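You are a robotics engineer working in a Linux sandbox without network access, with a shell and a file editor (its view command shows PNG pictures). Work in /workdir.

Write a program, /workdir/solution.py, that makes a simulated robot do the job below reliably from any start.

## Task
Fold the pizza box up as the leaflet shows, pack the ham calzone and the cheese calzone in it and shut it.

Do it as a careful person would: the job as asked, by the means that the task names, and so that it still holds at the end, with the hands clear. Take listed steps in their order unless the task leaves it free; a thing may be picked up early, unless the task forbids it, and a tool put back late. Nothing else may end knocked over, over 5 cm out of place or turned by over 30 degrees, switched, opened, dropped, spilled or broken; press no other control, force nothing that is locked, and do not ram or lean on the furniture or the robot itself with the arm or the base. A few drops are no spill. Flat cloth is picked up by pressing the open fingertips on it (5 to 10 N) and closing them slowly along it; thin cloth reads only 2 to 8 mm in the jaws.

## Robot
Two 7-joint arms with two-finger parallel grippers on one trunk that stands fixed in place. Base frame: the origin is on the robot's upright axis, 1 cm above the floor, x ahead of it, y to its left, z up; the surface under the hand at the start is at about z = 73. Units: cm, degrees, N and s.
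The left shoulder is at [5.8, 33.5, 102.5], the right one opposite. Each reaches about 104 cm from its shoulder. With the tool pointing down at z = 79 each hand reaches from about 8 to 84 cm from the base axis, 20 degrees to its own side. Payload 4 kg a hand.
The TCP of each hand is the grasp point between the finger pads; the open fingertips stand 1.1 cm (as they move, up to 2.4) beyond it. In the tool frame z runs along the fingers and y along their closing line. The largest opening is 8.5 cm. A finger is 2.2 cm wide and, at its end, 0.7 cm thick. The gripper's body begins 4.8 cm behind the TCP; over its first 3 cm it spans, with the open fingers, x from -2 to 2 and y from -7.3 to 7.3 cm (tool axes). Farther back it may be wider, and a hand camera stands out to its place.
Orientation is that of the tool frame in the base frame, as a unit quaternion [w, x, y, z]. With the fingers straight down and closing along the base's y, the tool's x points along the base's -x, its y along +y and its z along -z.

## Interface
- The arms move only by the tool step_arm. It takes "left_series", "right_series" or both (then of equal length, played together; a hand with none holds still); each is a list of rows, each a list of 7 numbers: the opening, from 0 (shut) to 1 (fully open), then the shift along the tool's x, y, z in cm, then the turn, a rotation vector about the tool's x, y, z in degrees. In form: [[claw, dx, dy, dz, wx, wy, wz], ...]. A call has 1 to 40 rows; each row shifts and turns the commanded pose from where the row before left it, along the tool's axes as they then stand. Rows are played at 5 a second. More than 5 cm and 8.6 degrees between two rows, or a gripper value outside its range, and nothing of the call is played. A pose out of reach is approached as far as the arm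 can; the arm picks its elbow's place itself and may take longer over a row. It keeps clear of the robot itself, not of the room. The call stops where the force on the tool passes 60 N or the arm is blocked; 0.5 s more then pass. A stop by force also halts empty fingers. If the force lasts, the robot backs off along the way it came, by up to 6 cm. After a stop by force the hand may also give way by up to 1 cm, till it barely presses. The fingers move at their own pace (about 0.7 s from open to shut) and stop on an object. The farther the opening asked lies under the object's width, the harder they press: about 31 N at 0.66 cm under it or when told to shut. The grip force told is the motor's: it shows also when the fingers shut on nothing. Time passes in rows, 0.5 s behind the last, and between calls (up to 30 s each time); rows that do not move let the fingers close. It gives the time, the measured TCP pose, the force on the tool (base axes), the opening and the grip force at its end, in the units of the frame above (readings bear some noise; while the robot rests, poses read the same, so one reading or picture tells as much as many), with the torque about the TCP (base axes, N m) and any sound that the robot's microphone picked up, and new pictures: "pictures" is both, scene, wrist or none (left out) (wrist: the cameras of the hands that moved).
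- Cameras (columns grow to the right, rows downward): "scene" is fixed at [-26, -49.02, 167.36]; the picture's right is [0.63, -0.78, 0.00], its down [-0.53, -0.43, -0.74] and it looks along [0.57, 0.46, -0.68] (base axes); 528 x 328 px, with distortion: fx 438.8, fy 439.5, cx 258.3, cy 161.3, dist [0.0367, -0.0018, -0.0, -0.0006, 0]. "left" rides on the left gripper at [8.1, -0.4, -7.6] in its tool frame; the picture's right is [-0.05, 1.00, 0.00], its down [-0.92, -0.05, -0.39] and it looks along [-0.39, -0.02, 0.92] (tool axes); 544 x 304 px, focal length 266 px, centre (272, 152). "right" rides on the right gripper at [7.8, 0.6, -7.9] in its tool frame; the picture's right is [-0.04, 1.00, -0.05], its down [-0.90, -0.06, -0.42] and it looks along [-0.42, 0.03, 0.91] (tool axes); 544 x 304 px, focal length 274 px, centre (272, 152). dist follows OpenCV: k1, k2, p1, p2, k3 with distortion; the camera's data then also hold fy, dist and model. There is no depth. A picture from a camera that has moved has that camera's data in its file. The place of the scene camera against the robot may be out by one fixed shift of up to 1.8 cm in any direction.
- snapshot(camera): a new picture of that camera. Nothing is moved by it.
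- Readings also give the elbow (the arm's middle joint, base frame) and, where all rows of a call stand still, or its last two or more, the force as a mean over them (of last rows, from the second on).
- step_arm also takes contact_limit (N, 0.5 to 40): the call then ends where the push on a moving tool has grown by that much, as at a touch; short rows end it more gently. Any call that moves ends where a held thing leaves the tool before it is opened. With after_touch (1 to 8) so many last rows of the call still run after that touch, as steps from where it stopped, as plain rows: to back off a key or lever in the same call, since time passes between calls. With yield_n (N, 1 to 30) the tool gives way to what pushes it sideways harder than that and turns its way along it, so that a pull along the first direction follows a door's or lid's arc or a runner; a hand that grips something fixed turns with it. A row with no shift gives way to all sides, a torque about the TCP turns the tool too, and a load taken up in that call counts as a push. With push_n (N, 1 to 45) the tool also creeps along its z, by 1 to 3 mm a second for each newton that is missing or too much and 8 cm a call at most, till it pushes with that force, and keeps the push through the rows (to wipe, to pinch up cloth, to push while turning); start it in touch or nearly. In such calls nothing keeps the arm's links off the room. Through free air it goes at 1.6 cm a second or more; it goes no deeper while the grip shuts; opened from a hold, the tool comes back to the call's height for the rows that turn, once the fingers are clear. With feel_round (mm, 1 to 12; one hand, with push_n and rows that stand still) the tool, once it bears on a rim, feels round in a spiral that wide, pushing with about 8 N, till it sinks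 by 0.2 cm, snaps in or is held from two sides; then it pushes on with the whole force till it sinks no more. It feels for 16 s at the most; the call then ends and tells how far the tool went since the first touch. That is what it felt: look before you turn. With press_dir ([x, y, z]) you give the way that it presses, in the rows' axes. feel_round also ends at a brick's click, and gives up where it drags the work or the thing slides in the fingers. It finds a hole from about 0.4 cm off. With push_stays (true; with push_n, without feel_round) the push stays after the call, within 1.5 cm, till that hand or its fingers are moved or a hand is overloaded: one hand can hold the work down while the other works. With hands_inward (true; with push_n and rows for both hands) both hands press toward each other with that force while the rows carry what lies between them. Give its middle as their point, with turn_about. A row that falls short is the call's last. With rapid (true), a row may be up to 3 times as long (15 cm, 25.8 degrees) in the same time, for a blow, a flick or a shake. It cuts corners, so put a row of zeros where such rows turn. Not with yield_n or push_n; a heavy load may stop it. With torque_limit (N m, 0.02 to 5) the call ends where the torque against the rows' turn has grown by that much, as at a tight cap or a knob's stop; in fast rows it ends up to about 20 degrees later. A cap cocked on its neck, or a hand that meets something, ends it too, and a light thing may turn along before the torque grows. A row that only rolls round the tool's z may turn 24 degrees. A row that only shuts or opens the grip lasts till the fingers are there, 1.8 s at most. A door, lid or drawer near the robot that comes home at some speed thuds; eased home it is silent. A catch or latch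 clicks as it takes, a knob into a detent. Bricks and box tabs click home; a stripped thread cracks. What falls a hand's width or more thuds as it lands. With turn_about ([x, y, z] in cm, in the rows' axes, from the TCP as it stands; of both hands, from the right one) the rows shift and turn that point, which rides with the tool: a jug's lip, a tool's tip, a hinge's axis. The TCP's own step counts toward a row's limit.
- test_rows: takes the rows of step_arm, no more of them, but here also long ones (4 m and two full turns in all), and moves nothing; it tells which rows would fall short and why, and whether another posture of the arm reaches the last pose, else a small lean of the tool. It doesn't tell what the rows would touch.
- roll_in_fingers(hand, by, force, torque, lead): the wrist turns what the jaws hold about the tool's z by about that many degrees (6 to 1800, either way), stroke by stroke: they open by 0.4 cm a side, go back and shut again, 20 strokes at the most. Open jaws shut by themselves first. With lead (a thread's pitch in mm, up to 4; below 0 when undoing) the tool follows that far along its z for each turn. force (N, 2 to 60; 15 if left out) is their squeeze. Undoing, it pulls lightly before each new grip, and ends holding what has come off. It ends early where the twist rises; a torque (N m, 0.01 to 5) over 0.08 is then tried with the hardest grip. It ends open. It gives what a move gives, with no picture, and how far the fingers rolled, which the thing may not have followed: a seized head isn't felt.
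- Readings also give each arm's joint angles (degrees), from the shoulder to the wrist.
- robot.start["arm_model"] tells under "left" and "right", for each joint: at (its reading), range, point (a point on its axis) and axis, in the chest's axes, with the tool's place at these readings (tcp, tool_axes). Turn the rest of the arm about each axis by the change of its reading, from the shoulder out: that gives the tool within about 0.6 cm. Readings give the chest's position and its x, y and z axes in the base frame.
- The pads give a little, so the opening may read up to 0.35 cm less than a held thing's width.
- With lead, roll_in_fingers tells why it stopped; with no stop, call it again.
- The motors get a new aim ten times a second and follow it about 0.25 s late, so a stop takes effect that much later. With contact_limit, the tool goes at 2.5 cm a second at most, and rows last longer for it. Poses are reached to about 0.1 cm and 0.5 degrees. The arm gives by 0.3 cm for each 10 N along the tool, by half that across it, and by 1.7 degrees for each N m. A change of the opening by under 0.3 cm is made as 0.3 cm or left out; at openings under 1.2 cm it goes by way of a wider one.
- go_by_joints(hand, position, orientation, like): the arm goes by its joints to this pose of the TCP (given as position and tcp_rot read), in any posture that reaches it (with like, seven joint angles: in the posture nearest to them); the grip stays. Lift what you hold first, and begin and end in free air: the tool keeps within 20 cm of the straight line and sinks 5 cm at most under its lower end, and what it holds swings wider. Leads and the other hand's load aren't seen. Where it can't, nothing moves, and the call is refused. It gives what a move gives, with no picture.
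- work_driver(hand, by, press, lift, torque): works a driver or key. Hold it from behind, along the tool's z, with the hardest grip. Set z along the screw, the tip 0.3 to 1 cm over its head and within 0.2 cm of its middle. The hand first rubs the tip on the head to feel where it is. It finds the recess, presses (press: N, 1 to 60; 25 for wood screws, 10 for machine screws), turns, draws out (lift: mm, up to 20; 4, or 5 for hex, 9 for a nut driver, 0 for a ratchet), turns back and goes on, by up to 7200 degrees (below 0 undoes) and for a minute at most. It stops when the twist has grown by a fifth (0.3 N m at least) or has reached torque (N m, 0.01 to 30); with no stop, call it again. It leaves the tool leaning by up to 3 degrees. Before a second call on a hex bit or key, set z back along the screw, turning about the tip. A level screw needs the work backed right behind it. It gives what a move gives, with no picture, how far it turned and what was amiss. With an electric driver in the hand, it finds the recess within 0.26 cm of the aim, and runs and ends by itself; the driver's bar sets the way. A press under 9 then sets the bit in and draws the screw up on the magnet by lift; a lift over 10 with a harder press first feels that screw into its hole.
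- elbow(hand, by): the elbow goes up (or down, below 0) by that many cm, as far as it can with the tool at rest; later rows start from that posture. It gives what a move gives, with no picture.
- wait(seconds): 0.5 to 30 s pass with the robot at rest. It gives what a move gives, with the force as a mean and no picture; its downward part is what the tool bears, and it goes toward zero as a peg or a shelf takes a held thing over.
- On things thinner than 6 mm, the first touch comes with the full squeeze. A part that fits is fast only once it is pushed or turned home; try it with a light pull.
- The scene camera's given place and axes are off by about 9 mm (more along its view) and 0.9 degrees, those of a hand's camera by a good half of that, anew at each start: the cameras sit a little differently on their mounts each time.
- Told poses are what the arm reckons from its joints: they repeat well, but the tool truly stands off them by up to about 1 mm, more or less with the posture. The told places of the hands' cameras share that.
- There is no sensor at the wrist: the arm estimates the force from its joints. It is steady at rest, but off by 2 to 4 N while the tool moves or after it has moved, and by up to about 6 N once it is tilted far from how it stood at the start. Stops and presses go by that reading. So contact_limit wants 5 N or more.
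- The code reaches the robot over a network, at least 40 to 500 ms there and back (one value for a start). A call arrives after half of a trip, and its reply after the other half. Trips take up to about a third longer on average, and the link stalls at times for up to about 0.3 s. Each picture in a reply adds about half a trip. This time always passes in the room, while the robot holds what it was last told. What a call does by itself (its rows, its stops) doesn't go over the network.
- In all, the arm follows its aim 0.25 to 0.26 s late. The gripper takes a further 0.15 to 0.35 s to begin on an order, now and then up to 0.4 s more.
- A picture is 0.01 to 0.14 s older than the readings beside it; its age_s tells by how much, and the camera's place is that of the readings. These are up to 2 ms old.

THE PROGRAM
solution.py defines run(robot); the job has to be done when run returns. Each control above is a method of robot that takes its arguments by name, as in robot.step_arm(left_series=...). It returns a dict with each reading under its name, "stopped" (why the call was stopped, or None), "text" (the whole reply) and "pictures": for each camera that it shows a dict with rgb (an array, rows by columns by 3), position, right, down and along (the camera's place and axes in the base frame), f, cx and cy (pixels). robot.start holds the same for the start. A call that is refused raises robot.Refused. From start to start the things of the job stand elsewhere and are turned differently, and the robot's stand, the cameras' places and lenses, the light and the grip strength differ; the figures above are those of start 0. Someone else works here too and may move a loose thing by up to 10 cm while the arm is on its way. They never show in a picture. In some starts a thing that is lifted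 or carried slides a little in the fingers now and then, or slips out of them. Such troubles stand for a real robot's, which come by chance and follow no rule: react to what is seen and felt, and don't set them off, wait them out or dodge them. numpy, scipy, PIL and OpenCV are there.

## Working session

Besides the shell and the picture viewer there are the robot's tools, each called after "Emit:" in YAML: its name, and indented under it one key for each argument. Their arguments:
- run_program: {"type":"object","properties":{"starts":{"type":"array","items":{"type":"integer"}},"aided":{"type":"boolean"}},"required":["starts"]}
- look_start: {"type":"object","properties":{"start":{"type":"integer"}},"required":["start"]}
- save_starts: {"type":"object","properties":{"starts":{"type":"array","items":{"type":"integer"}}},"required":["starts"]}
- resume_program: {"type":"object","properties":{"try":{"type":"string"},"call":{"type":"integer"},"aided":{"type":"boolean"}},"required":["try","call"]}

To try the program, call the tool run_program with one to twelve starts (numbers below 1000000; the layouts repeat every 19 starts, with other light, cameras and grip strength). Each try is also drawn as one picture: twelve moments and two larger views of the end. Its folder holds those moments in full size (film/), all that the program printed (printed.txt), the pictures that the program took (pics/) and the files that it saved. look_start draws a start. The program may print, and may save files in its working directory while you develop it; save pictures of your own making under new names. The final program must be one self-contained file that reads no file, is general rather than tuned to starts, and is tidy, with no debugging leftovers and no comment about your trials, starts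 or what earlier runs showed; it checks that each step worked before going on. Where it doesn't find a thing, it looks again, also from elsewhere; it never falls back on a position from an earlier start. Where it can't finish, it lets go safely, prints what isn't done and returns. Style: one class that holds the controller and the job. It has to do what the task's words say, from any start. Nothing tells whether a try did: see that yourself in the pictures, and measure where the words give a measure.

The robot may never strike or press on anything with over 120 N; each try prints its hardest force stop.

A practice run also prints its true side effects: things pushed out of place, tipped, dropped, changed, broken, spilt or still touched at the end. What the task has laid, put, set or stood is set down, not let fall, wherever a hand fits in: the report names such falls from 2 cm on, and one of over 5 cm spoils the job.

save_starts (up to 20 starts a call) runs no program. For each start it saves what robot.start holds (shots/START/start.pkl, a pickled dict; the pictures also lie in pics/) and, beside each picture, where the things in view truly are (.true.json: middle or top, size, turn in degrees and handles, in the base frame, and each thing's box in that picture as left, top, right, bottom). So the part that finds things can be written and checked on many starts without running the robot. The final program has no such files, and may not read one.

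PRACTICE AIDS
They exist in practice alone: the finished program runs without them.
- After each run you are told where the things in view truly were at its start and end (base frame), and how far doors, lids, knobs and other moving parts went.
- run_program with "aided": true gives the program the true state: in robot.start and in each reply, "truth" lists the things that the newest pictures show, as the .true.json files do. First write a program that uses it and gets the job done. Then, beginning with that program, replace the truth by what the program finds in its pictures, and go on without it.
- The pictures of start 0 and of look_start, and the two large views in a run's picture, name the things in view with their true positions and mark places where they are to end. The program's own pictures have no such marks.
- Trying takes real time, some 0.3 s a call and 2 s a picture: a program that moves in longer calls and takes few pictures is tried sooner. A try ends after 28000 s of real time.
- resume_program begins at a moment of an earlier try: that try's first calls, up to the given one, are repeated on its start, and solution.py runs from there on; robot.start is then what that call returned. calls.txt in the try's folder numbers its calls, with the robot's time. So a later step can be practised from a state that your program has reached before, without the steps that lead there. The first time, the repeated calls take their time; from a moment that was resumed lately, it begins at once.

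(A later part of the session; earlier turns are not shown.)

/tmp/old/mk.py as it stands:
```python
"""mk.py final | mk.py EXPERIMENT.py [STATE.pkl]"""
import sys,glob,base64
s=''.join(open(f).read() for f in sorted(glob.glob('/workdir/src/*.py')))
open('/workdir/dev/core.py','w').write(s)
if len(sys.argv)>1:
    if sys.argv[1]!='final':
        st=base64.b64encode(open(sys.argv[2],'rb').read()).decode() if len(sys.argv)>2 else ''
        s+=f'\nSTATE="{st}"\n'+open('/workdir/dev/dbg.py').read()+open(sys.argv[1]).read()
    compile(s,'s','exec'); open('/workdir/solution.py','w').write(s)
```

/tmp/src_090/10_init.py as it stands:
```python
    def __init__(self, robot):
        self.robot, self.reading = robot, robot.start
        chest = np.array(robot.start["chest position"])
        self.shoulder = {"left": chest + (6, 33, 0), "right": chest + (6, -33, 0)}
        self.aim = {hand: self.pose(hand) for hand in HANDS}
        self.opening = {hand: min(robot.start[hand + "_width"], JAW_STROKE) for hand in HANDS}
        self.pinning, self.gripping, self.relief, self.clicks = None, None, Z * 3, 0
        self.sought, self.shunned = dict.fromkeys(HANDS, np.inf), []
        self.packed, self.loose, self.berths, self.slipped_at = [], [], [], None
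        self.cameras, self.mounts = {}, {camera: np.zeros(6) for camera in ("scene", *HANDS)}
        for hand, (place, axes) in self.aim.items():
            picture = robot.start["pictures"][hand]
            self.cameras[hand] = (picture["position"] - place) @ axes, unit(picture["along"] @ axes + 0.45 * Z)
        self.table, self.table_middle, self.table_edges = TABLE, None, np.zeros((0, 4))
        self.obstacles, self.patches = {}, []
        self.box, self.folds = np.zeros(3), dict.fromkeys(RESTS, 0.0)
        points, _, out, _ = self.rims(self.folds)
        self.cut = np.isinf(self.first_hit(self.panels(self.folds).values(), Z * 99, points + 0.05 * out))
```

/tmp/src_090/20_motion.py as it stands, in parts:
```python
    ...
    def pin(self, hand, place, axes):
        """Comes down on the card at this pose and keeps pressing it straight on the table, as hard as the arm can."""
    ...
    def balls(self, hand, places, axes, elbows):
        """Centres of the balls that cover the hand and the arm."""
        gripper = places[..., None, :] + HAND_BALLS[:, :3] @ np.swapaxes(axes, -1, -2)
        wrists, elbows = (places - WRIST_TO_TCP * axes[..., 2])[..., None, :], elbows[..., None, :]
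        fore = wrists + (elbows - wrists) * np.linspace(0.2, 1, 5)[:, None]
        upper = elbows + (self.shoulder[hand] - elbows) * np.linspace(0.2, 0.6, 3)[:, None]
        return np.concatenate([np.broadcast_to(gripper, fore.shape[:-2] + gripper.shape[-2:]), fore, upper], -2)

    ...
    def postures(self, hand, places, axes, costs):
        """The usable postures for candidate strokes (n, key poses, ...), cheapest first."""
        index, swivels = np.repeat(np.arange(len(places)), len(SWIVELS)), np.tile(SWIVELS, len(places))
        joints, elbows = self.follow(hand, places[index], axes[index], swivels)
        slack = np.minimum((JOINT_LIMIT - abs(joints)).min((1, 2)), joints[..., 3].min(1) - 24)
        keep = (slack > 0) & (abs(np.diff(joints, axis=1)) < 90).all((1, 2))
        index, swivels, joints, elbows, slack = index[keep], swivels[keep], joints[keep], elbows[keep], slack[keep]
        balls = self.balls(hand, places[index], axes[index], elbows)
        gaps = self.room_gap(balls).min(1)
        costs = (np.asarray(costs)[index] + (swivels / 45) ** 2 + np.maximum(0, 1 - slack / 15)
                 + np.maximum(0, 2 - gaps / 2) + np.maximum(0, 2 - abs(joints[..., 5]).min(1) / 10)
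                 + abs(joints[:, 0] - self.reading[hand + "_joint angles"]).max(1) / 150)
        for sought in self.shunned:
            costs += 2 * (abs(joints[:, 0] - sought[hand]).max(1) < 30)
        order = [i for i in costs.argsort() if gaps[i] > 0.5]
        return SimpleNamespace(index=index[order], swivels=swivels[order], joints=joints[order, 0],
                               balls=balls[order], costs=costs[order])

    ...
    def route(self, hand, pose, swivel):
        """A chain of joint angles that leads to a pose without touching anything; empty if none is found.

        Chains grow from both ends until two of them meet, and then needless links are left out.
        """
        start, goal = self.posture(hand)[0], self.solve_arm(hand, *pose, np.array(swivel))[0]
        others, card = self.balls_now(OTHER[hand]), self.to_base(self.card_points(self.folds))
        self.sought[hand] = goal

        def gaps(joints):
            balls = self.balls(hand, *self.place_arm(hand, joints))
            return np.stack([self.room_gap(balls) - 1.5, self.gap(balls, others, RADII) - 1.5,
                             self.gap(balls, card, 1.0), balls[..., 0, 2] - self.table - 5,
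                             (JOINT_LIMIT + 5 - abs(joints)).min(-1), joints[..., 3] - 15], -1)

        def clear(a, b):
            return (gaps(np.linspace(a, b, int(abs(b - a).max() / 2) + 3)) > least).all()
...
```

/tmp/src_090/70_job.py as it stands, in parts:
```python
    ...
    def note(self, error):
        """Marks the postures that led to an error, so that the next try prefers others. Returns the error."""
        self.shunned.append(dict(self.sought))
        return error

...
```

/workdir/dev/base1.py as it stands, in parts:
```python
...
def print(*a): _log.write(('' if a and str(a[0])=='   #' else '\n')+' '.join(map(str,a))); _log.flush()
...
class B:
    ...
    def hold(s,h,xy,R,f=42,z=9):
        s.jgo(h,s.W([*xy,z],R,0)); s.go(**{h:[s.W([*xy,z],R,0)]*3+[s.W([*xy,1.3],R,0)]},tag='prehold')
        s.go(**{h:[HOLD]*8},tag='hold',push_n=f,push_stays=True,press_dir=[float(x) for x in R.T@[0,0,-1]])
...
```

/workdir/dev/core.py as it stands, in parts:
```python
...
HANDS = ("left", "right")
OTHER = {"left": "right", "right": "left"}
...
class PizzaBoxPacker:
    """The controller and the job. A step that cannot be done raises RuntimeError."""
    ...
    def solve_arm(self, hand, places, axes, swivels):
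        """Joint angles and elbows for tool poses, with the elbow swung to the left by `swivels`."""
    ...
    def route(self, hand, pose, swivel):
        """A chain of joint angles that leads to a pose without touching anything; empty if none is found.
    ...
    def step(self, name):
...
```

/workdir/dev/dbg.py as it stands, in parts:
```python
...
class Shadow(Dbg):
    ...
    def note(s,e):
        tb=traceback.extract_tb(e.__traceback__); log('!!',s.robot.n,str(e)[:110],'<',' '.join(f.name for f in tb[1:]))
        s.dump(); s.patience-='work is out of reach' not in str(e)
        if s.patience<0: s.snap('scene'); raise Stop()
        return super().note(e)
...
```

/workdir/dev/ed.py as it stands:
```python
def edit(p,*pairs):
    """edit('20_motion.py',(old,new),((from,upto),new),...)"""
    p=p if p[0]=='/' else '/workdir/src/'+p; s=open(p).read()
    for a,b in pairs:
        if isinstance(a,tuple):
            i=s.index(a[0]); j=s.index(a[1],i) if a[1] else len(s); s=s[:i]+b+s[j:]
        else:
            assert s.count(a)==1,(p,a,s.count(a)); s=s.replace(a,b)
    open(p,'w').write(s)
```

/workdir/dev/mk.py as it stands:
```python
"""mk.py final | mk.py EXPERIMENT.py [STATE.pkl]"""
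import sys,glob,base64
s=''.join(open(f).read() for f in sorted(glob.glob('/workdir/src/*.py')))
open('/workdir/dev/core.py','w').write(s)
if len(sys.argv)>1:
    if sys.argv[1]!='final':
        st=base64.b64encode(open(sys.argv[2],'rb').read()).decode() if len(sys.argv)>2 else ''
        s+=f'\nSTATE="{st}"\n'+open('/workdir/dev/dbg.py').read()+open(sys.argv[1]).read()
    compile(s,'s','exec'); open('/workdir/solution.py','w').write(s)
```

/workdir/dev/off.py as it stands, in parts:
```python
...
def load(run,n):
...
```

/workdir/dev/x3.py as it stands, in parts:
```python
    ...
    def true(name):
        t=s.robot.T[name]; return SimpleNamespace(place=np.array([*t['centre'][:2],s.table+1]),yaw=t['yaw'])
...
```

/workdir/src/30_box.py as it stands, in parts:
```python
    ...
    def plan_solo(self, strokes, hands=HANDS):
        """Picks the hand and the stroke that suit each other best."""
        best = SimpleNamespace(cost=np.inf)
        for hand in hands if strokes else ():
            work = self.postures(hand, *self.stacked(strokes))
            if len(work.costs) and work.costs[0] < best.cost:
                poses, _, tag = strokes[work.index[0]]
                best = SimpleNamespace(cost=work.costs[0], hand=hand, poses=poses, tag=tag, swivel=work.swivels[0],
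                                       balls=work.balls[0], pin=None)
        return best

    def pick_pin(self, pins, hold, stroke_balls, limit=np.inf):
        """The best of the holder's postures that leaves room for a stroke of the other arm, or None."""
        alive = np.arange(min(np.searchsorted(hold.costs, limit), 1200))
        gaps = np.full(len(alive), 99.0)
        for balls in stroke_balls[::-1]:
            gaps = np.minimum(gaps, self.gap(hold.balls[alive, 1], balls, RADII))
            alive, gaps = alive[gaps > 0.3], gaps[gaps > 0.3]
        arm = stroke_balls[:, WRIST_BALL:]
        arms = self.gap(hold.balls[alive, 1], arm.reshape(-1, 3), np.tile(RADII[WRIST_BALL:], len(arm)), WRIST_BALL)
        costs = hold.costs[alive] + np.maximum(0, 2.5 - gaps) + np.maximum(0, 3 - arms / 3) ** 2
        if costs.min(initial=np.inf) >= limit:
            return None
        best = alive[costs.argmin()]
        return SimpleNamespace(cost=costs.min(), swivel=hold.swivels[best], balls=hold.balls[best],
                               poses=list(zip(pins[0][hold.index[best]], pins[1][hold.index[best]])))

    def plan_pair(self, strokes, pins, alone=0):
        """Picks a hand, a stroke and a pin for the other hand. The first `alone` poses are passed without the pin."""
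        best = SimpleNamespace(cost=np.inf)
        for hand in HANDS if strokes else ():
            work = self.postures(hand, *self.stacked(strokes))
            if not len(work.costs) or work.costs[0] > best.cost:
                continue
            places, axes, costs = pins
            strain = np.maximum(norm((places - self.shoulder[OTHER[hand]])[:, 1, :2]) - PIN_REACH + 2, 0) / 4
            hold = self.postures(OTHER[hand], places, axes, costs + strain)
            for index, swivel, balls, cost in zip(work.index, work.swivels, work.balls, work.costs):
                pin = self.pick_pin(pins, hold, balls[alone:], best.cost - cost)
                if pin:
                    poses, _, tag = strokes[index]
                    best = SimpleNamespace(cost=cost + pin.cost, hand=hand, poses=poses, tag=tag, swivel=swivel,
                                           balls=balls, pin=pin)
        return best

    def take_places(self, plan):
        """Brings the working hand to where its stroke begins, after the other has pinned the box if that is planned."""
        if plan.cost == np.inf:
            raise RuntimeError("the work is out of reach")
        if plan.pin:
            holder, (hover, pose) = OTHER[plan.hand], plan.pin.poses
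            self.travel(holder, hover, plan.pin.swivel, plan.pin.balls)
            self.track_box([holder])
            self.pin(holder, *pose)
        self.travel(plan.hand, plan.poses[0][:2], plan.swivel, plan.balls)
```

```bash
cd /workdir; cat > /tmp/e.py <<'E'
from ed import edit
edit('10_init.py',("dict.fromkeys(HANDS, np.inf), []","{}, []"))
edit('20_motion.py',("sought[hand]).max(1) < 30)","sought.get(hand, np.inf)).max(1) < 30)"),("        self.sought[hand] = goal\n",""))
edit('30_box.py',("balls=work.balls[0], pin=None)","balls=work.balls[0], pin=None, joints={hand: work.joints[0]})"),
("""        return SimpleNamespace(cost=costs.min(), swivel=hold.swivels[best], balls=hold.balls[best],
                               poses=list(zip(pins[0][hold.index[best]], pins[1][hold.index[best]])))
""","""        poses = list(zip(pins[0][hold.index[best]], pins[1][hold.index[best]]))
        return SimpleNamespace(cost=costs.min(), poses=poses, swivel=hold.swivels[best], balls=hold.balls[best],
                               joints=hold.joints[best])
"""),
("""            for index, swivel, balls, cost in zip(work.index, work.swivels, work.balls, work.costs):
""","""            for index, swivel, balls, joints, cost in zip(work.index, work.swivels, work.balls, work.joints, work.costs):
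"""),
("balls=balls, pin=pin)","balls=balls, pin=pin, joints={hand: joints, OTHER[hand]: pin.joints})"),
("""        if plan.pin:
            holder""","""        self.sought = plan.joints
        if plan.pin:
            holder"""))
edit('70_job.py',("self.shunned.append(dict(self.sought))","self.shunned.append(self.sought)"))
E
dev/py /tmp/e.py; awk 'length>120{print FILENAME": "FNR": "length}' src/*.py
```

```text
src/30_box.py: 137: 121
```

```bash
cd /workdir; cat > /tmp/e.py <<'E'
from ed import edit
edit('30_box.py',
("""            for index, swivel, balls, joints, cost in zip(work.index, work.swivels, work.balls, work.joints, work.costs):
                pin = self.pick_pin(pins, hold, balls[alone:], best.cost - cost)
                if pin:
                    poses, _, tag = strokes[index]
                    best = SimpleNamespace(cost=cost + pin.cost, hand=hand, poses=poses, tag=tag, swivel=swivel,
                                           balls=balls, pin=pin, joints={hand: joints, OTHER[hand]: pin.joints})
""","""            for i, cost in enumerate(work.costs):
                pin = self.pick_pin(pins, hold, work.balls[i, alone:], best.cost - cost)
                if pin:
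                    poses, _, tag = strokes[work.index[i]]
                    best = SimpleNamespace(
                        cost=cost + pin.cost, hand=hand, poses=poses, tag=tag, swivel=work.swivels[i],
                        balls=work.balls[i], pin=pin, joints={hand: work.joints[i], OTHER[hand]: pin.joints})
"""))
E
dev/py /tmp/e.py; awk 'length>120{print FILENAME": "FNR": "length}' src/*.py; python3 dev/mk.py; cat > /tmp/a.py <<'E'
from off import *
s=PizzaBoxPacker.__new__(PizzaBoxPacker); s.__dict__.update(pickle.load(open('/tmp/s211.pkl','rb')))
for k in range(6):
    p=next(s.step('lid')); h=OTHER[p.hand]; pose=p.pin.poses[0]
    goal=s.solve_arm(h,*pose,np.array(p.pin.swivel))[0]
    way=s.route(h,pose,p.pin.swivel)
    print(p.hand,'%.1f'%p.cost,goal,p.joints[p.hand],len(way)); s.sought=p.joints
    s.note(0)
E
dev/py /tmp/a.py; sed -n 1,200p src/40_fold.py; sed -n 1,70p src/30_box.py
```

```text
left 3.4 [ 21.2  49.2   0.   71.8 -42.1  66.5  20.9] [-11.1  36.9   0.   79.3   0.   63.8 109.1] 1
left 4.4 [ 39.1  54.   37.4  71.8 -67.9  82.9  32.7] [ 12.3  43.   43.5  79.3 -30.1  69.5 131.9] 1
left 6.0 [  3.2  54.  -37.4  71.8 -10.   57.7   0.6] [-11.1  36.9   0.   79.3   0.   63.8 109.1] 1
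left 6.5 [  32.2   36.4    0.    90.3  -31.3   40.2 -108.3] [ -6.9  60.8   0.   37.1   7.4 109.1 105.7] 1
left 7.2 [ 20.1  52.4   0.   64.3 -40.8  70.4 -71.5] [ 12.3  43.   43.5  79.3 -30.1  69.5 131.9] 1
left 8.6 [ 16.4  34.6 -26.1 108.2  45.7   4.6  63.9] [-11.1  36.9   0.   79.3   0.   63.8 109.1] 1
    # ---- Folding: each step yields its plan, and goes on once the hands have taken their places ----

    def plan_stroke(self, points, choices, spots, support, **after):
        """Plans a stroke through box points. The `support` point has to lie on the table."""
        strokes = [([self.finger(point, axes) for point in points], cost, axes)
                   for axes, cost in choices if self.on_table(self.to_base(support))]
        return self.plan_pair(strokes, self.pin_choices(spots, [self.folds, self.folds | after]))

    def at_crease(self, crease, out, axes):
        """Two ways to name a pose of the finger's leading rim: by distance and height, or behind a tilted panel."""
        axes = turn(np.cross(out, Z), 2) @ axes

        def at(far, high):
            return self.finger(np.r_[crease, high] + out * far, axes, -out)

        def behind(angle, radius):
            return at(radius * cos(angle) + CARD / 2 * sin(angle), radius * sin(angle) + CARD / 2 * (1 - cos(angle)))

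        return at, behind

    def follow_holder(self):
        """The pinned box goes along where the holding hand gives way."""
        place, axes = self.pose(self.pinning)
        shift = (place - self.aim[self.pinning][0]) * (1, 1, 0)
        self.box, self.aim[self.pinning] = self.box + shift, (place, axes)

    def lift_edge(self, hand, at, length):
        """Bears on a flat panel's edge and leads it up by friction, time and again, until the finger gets below it.

        A long panel is pushed only lightly on the way up, lest it buckle at its other creases.
        """
        def pressing(radius, angle, force, depth=0.1):
            place, axes = at(radius * cos(angle), radius * sin(angle) - depth)
            push = turn(np.cross(out, Z), angle) @ (Z * CREASE_TORQUE / length * min(angle / 20, 1) - out * force)
            return place + give @ push, axes

        out, give, flat = at(1, 0)[0] - at(0, 0)[0], self.give(hand), 0
        for vigour in (1, 1, 1.15, 1.3, 1.5, 1.5):
            idle, force, depth = self.force(hand), min(480 / length ** 2, 18) * vigour, 0.22 * vigour ** 2
            beside = [at(length + 0.7, high) for high in (0.8, -depth)]
            self.stroke(hand, [*beside, pressing(length, 0, max(force, 16), depth)], rest=1)
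            self.follow_holder()
            reach = (self.pose(hand)[0] - at(0, 0)[0]) @ out
            if (self.force(hand) - idle) @ (out - Z / 2) < 5:
                if flat or vigour > 1.4:
                    return
                continue
            below = reach < flat - 0.25
            self.stroke(hand, [pressing(reach, angle, force) for angle in range(0, 41 if below else 61, 10)])
            if below:
                return
            flat = max(flat, reach)
            self.stroke(hand, [at(length * 0.7, length * 0.9), at(length + 0.7, length * 0.55)])
        raise RuntimeError("the finger finds no hold on the card's edge")

    def raise_panel(self, name, crease, out, length, peak, spots):
        """Lifts a flat panel until the finger gets behind it, then bends it over to `peak` degrees."""
        keys = (length + 2, 8), (length + 2, 0), (length / 2 * cos(peak), max(length * sin(peak), 1.5))
        heading = bearing(out)
        overhangs = not self.on_table(self.to_base(np.r_[crease, 0] + out * (length + 1)), 1)
        choices = [(axes, cost + AWKWARD * overhangs)
                   for axes, cost in attitudes((heading, heading + 180), (heading - 90, heading + 90))]
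        hand, axes = yield self.plan_stroke([np.r_[crease, high] + out * far for far, high in keys], choices, spots,
                                            np.r_[crease, 0] + out, **{name: min(peak, 80)})
        at, behind = self.at_crease(crease, out, axes)
        self.descend(hand, at(length + 1, 6.5), at(length + 1, 1.5))
        self.lift_edge(hand, at, length)
        self.glide(hand, [behind(angle, length - 0.9) for angle in np.linspace(45, peak, 9)], 0.5, 10, contact_limit=40)
        self.stroke(hand, [*(behind(angle, length - 0.6) for angle in np.linspace(min(peak, 150), 70, 5)),
                           at(length / 2, max(length + 1.5, 7))])

    def raise_side(self, sx):
        spots = [(-sx * x, y, CARD, abs(y) / 4) for x, y in ((4.5, 0), (4.5, 3.5), (4.5, -3.5), (2.5, 0))]
        return self.raise_panel(f"side{sx}", (sx * HALF, 0), sx * X, WALL, 185, spots)

    def raise_wing(self, sx):
        spots = [(-sx * x, 20 + y, CARD, abs(y) / 4) for x, y in ((4, 0), (4, 3), (4, -3.5), (2.5, 0))]
        return self.raise_panel(f"wing{sx}", (sx * LID_HALF, 20), sx * X, WING, 177, spots)

    def raise_flap(self):
        spots = [(x, 15, CARD, abs(x) / 4) for x in (-3, -1.5, 0, 1.5, 3)]
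        return self.raise_panel("flap", (0, LID_END), Y, FLAP, 112, spots)

    def turn_ear(self, sx, sy):
        """Sweeps an ear round the end of its side wall into the box."""
        keys = np.array([(12, 6.5, 8), (12, 6.5, 1.2), (8, 10.5, 1.2), (5, 5, 1.2)]) * (sx, sy, 1)
        spots = [(-sx * x, -sy * y, CARD, 0) for x, y in ((4.5, 0), (4, 4), (0, 4), (4, -3), (-3, 4))]
        choices = attitudes(range(0, 360, 90), range(0, 360, 90), [14])
        hand, axes = yield self.plan_stroke(keys, choices, spots, (0, 0, 0))

        def behind(angle, high=1.2, gap=0.0):
            facing, along, _ = turn(Z, -angle) * (sx, sy, 1)
            gap += CARD / 2 + abs(facing @ axes)[:2] @ TIP_CORNER + 3 * max(facing @ axes[:, 2], 0)
            return self.jaws((sx * 7.75, sy * EAR_CREASE, high) + 3.2 * along + gap * facing, axes, 0)

        self.descend(hand, behind(-60, 6.5, 1.5), behind(-60, gap=1.5))
        self.glide(hand, [behind(angle) for angle in np.linspace(-60, 155, 15)], pace=0.8, rest=6)
        self.glide(hand, [*(behind(angle) for angle in np.linspace(155, 80, 5)), behind(80, 7)], pace=1.2)

    def raise_front(self):
        return self.raise_panel("front", (0, -HALF), -Y, FRONT, 90, FRONT_PINS)

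    def astride(self, outer, inner, axes):
        """The pose and opening that put the fingertips on two (y, z) points, a little toward the camera's side."""
        span, (y, z) = np.subtract(inner, outer), np.add(inner, outer) / 2
        middle = 2 * axes[0, 0], y, z + abs(axes[2, 0]) * FINGER_WIDTH / 2
        return self.jaws(middle, turn(X, np.degrees(np.arctan2(span[1], span[0]))) @ axes, norm(span))

    def plan_astride(self, keys, points=()):
        """Plans a stroke of the open jaws across the front wall, after one of the shut fingers through `points`."""
        strokes = [([self.finger(point, axes) for point in points] + [self.astride(*tips, axes) for tips in keys],
                    cost, axes) for heading in (0, 180) for axes, cost in attitudes([heading], [heading], (12, 24))]
        spots = [(x, y + 1, z, cost) for x, y, z, cost in FRONT_PINS]
        return self.plan_pair(strokes, self.pin_choices(spots, [self.folds]))

    def crease_top(self):
        """Pinches the upright front down to the wall's top and swings the wall out, which breaks that crease alone."""
        def pinching(angle):
            tip = -HALF - WALL * cos(angle), CARD + (WALL - 0.15) * sin(angle)
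            return self.astride(tip, tip, axes)

        lead = [((-16.5, high), (-9, high)) for high in (10, 3.5)]
        for angle, inner in ((40, -8.6), (55, -8.4), (70, -7.5), (90, -6.5)):
            lead.append(((-HALF - 0.3 - FRONT * cos(angle), FRONT * sin(angle) - 2), (inner, FRONT * sin(angle) - 2)))
        lead.append(((-8.2, WALL + CARD + 0.2), (-6.9, WALL + CARD + 0.2)))
        hand, axes = yield self.plan_astride([lead[0], lead[-1], ((-12, 1), (-12, 1))])
        self.set_jaws(hand, 7.5)
        self.descend(hand, *(self.astride(*tips, axes) for tips in lead))
        self.gripping = hand
        self.stroke(hand, [pinching(90)], rest=5)
        if self.reading[hand + "_width"] < 0.05:
            raise RuntimeError("the jaws miss the front wall")
        self.stroke(hand, [pinching(angle) for angle in range(80, 0, -15)], rest=8)
        self.stroke(hand, [pinching(angle) for angle in (20, 35, 48)])
        self.let_go()
        self.rise(hand, 10)

    def roll_inner_wall(self):
        """Presses the ears down, rolls the inner wall over them between the jaws and rocks it until its tabs click."""
        def rock(*tilts):
            for tilt in tilts:
                width, high = self.reading[hand + "_width"], 0.9 + abs(axes[2, 0]) * FINGER_WIDTH / 2
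                middle = 2 * axes[0, 0], -7.8 + width / 2 + min(tilt, 0) * 0.03, high
                self.stroke(hand, [self.jaws(middle, turn(X, tilt) @ axes, width)[:2]], pace=0.3, rest=1)

        shut = (-16, 10), (-16, 5), (-11.7, 6.2), (-9.3, 6.8), (-7, 6.6), (-5.2, 5.6), (-4.3, 4.8)
        outer = (-9.5, 5.6), (-9.3, 3.3), (-7.8, 2.7), (-7.9, 2.1), (-8, 1.3), (-8, 0.7)
        inner = (-4, 4.7), (-3.9, 4.2), (-3.7, 3.8), (-4.1, 2.2), (-4.7, 1.3), (-5.4, 0.7)
        keys = list(zip(shut + outer, shut + inner))
        on_ears = [(sx * x, -7.4, z) for sx in (-1, 1) for x, z in ((5, 10), (6.9, 5.4), (5, 4.15), (5, 10))]
        hand, axes = yield self.plan_astride([keys[i] for i in (0, 7, 9, 12)], on_ears[:3:2] + on_ears[6:7])
        self.stroke(hand, [self.finger(point, axes) for point in on_ears], limit=25)
        self.clicks = 0
        self.stroke(hand, [self.astride(*tips, axes) for tips in keys], limit=25)
        self.gripping = hand
        self.set_jaws(hand, 0)
        if self.reading[hand + "_width"] > 3.4:
            raise RuntimeError("the inner wall does not go over the ears")
        for _ in range(8):
            rock(-8, 10)
            if self.clicks:
                break
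        else:
            raise RuntimeError("the tabs do not click home")
        self.folds = self.after("inner")
        rock(-8, 10, 0)
        self.let_go()
        self.withdraw(hand)
        top, top_axes = self.finger((0, -7.3, WALL + CARD), axes)
        press = [(top + shift, top_axes) for shift in (Z * 2.5, 0, self.give(hand) @ Z * -36)]
        self.glide(hand, press, pace=0.4, contact_limit=38)

    @staticmethod
    def on_lid(back, lid, far, deep):
        """The box point that lies `far` along the lid and `deep` on its inner side, for these fold angles."""
        return (0, HALF, CARD / 2) + turn(X, back) @ (Y * WALL + turn(X, lid) @ (0, far, deep))

    def behind_lid(self, back, lid, short):
        """The place for the rim of an upright finger that bears on the lid's outer side, `short` of its end."""
        overhangs = back + lid < 90
        return self.on_lid(back, lid, LID - short * (not overhangs), -CARD / 2) - Z * short * overhangs

    def crease_back(self):
        """Takes a wing in the jaws and swings the lid and the back wall up as one piece."""
        def holding(sx, axes, angle, back_off=0.0):
            axes = turn(X, min(angle, 40)) @ axes
            point = self.on_lid(angle, 0, 6.7, 1.2) + X * sx * (LID_HALF + 0.05) - axes[:, 2] * back_off
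            return self.jaws(point, axes, 0)[:2]

        grips = [(sx, attitude(heading, lean, 90)) for sx, heading, lean in product((-1, 1), (90, 270), (10, 20))]
        strokes = [([holding(*grip, *key) for key in ((0, 7), (0,), (55,), (30, 6))], 0, grip) for grip in grips]
        spots = [(x, y, CARD, 0) for x, y in product((-3.5, 0, 3.5), (-2.5, 1))]
        hand, (sx, axes) = yield self.plan_pair(strokes, self.pin_choices(spots, [self.folds | {"back": 90}]))
        self.set_jaws(hand, 2.5)
        self.descend(hand, holding(sx, axes, 0, 6), holding(sx, axes, 0))
        self.gripping = hand
        self.set_jaws(hand, 0)
        self.glide(hand, [holding(sx, axes, angle) for angle in np.linspace(0, 55, 12)], rest=5)
        self.glide(hand, [holding(sx, axes, angle) for angle in np.linspace(55, 27, 6)])
        self.let_go()
    # ---- The box as a model ----

    def to_base(self, points):
        return np.asarray(points, float) @ turn(Z, self.box[2]).T + (*self.box[:2], self.table)

    def to_box(self, points):
        return (np.asarray(points, float) - (*self.box[:2], self.table)) @ turn(Z, self.box[2])

    def spread(self, boxes, points):
        """Where box points lie in the base frame for each of many poses of the box."""
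        return points @ turn(Z, -boxes[..., 2]) + (boxes * (1, 1, 0) + Z * self.table)[..., None, :]

    @staticmethod
    def panels(folds):
        """The outline of each panel in the box frame, at the middle of the card, for these fold angles."""
        front, top, inner = -HALF - WALL, -HALF - WALL - WALL_TOP, -HALF - WALL - WALL_TOP - INNER_WALL
        back, edge = HALF + WALL, HALF + WALL

        def mirrored(*half):
            return list(half) + [(-x, y) for x, y in reversed(half)]

        # name: parent, a point on the crease, the way out from it, outline
        parts = {
            "floor": (None, None, None, mirrored((HALF, -HALF), (HALF, HALF))),
            "front": ("floor", (0, -HALF), -Y, mirrored((HALF, -HALF), (HALF, front))),
            "top": ("front", (0, front), -Y, mirrored((7.3, front), (7.3, top))),
            "inner": ("top", (0, top), -Y, mirrored((7.3, top), (7.1, inner), (5.8, inner), (5.6, inner - 0.27),
                                                    (2.7, inner - 0.27), (2.5, inner))),
            "back": ("floor", (0, HALF), Y, mirrored((HALF, HALF), (HALF, back))),
            "lid": ("back", (0, back), Y, mirrored((LID_HALF, back), (LID_HALF, LID_END))),
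            "flap": ("lid", (0, LID_END), Y, mirrored((6.7, LID_END), (5.5, LID_END + FLAP)))}
        for sx in (-1, 1):
            side = [(HALF, -EAR_CREASE), (edge, -EAR_CREASE), (edge, EAR_CREASE), (HALF, EAR_CREASE)]
            wing = [(LID_HALF, 12.4), (8.5, 12.9), (9.6, 14.0), (10.3, 15.2), (LID_HALF + WING, 16.3),
                    (LID_HALF + WING, 24.2), (LID_HALF, 25.4)]
            parts[f"side{sx}"] = "floor", (sx * HALF, 0), sx * X, np.array(side) * (sx, 1)
            parts[f"wing{sx}"] = "lid", (sx * LID_HALF, 0), sx * X, np.array(wing) * (sx, 1)
            for sy, end in ((-1, EAR_CREASE + FRONT_EAR), (1, EAR_CREASE + BACK_EAR)):
                ear = [(7.8, EAR_CREASE), (7.8, end), (10.8, end), (11.8, end - 2), (11.8, EAR_CREASE)]
                parts[f"ear{sx}{sy}"] = f"side{sx}", (0, sy * EAR_CREASE), sy * Y, np.array(ear) * (sx, sy)
        outlines = {}
        for name, (_, _, _, outline) in parts.items():
            points, link = np.c_[outline, np.full(len(outline), CARD / 2)], name
            while link != "floor":
                parent, crease, out, _ = parts[link]
                pivot = np.r_[crease, CARD / 2]
                points, link = (points - pivot) @ turn(np.cross(out, Z), folds[link]).T + pivot, parent
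            outlines[name] = points
        return outlines

    def card_points(self, folds):
        """Points on the rims of the panels that stand off the table."""
        points = np.vstack([along_line(outline, 1.2) for outline in self.panels(folds).values()])
        return points[points[:, 2] > 1.5]

    def finger(self, point, axes, facing=(0, 0, 0)):
        """The pose that puts the shut fingers' tip on a box point: its lowest rim, or the one toward `facing`."""
        lead = axes.T @ (facing - Z / 2)
        rim = np.clip(lead[:2] * 8, -1, 1) * TIP_CORNER
        axes = turn(Z, self.box[2]) @ axes
        return self.to_base(point) - axes @ (*rim, TIP), axes

    def jaws(self, point, axes, width):
        """The pose and opening that put the middle between the open fingertips on a box point."""
        tip = TIP + 5.715 * (np.sqrt(1 - (width / 11.43 - 0.103) ** 2) - 0.9947)
        axes = turn(Z, self.box[2]) @ axes
        return self.to_base(point) - axes[:, 2] * tip, axes, width

    # ---- Planning: a stroke is a list of key poses, with a cost and a tag that names it ----
```

```bash
cd /workdir; python3 - <<'E'
import json,glob,collections
S=collections.defaultdict(set)
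for f in glob.glob('shots/*/pics/*.true.json')+glob.glob('shots/*/*.true.json'):
    d=json.load(open(f)); d=d if isinstance(d,list) else d.get('things',d)
    for t in (d if isinstance(d,list) else [dict(v,name=k) for k,v in d.items() if isinstance(v,dict)]):
        if t['name'] in ('pizza box','pizza box lid','ham calzone','cheese calzone','baking board'): S[t['name']].add(tuple(t.get('size',())))
for k,v in S.items(): print(k,sorted(v)[:6],len(v))
E
python3 dev/mk.py final; rm -rf /tmp/src_092; cp -r src /tmp/src_092; cp solution.py /tmp/sol_092.py; python3 -B -c "import solution"
```

```text
pizza box [(15.3, 15.3, 0.3)] 1
ham calzone [(10.4, 4.8, 2.5)] 1
cheese calzone [(10.4, 4.8, 2.5)] 1
pizza box lid [()] 1
baking board [(13.2, 20.3, 1.0), (13.3, 17.8, 1.0), (13.6, 19.4, 0.9), (13.8, 19.7, 1.0), (13.9, 20.4, 1.0), (14.1, 20.0, 0.9)] 15
```

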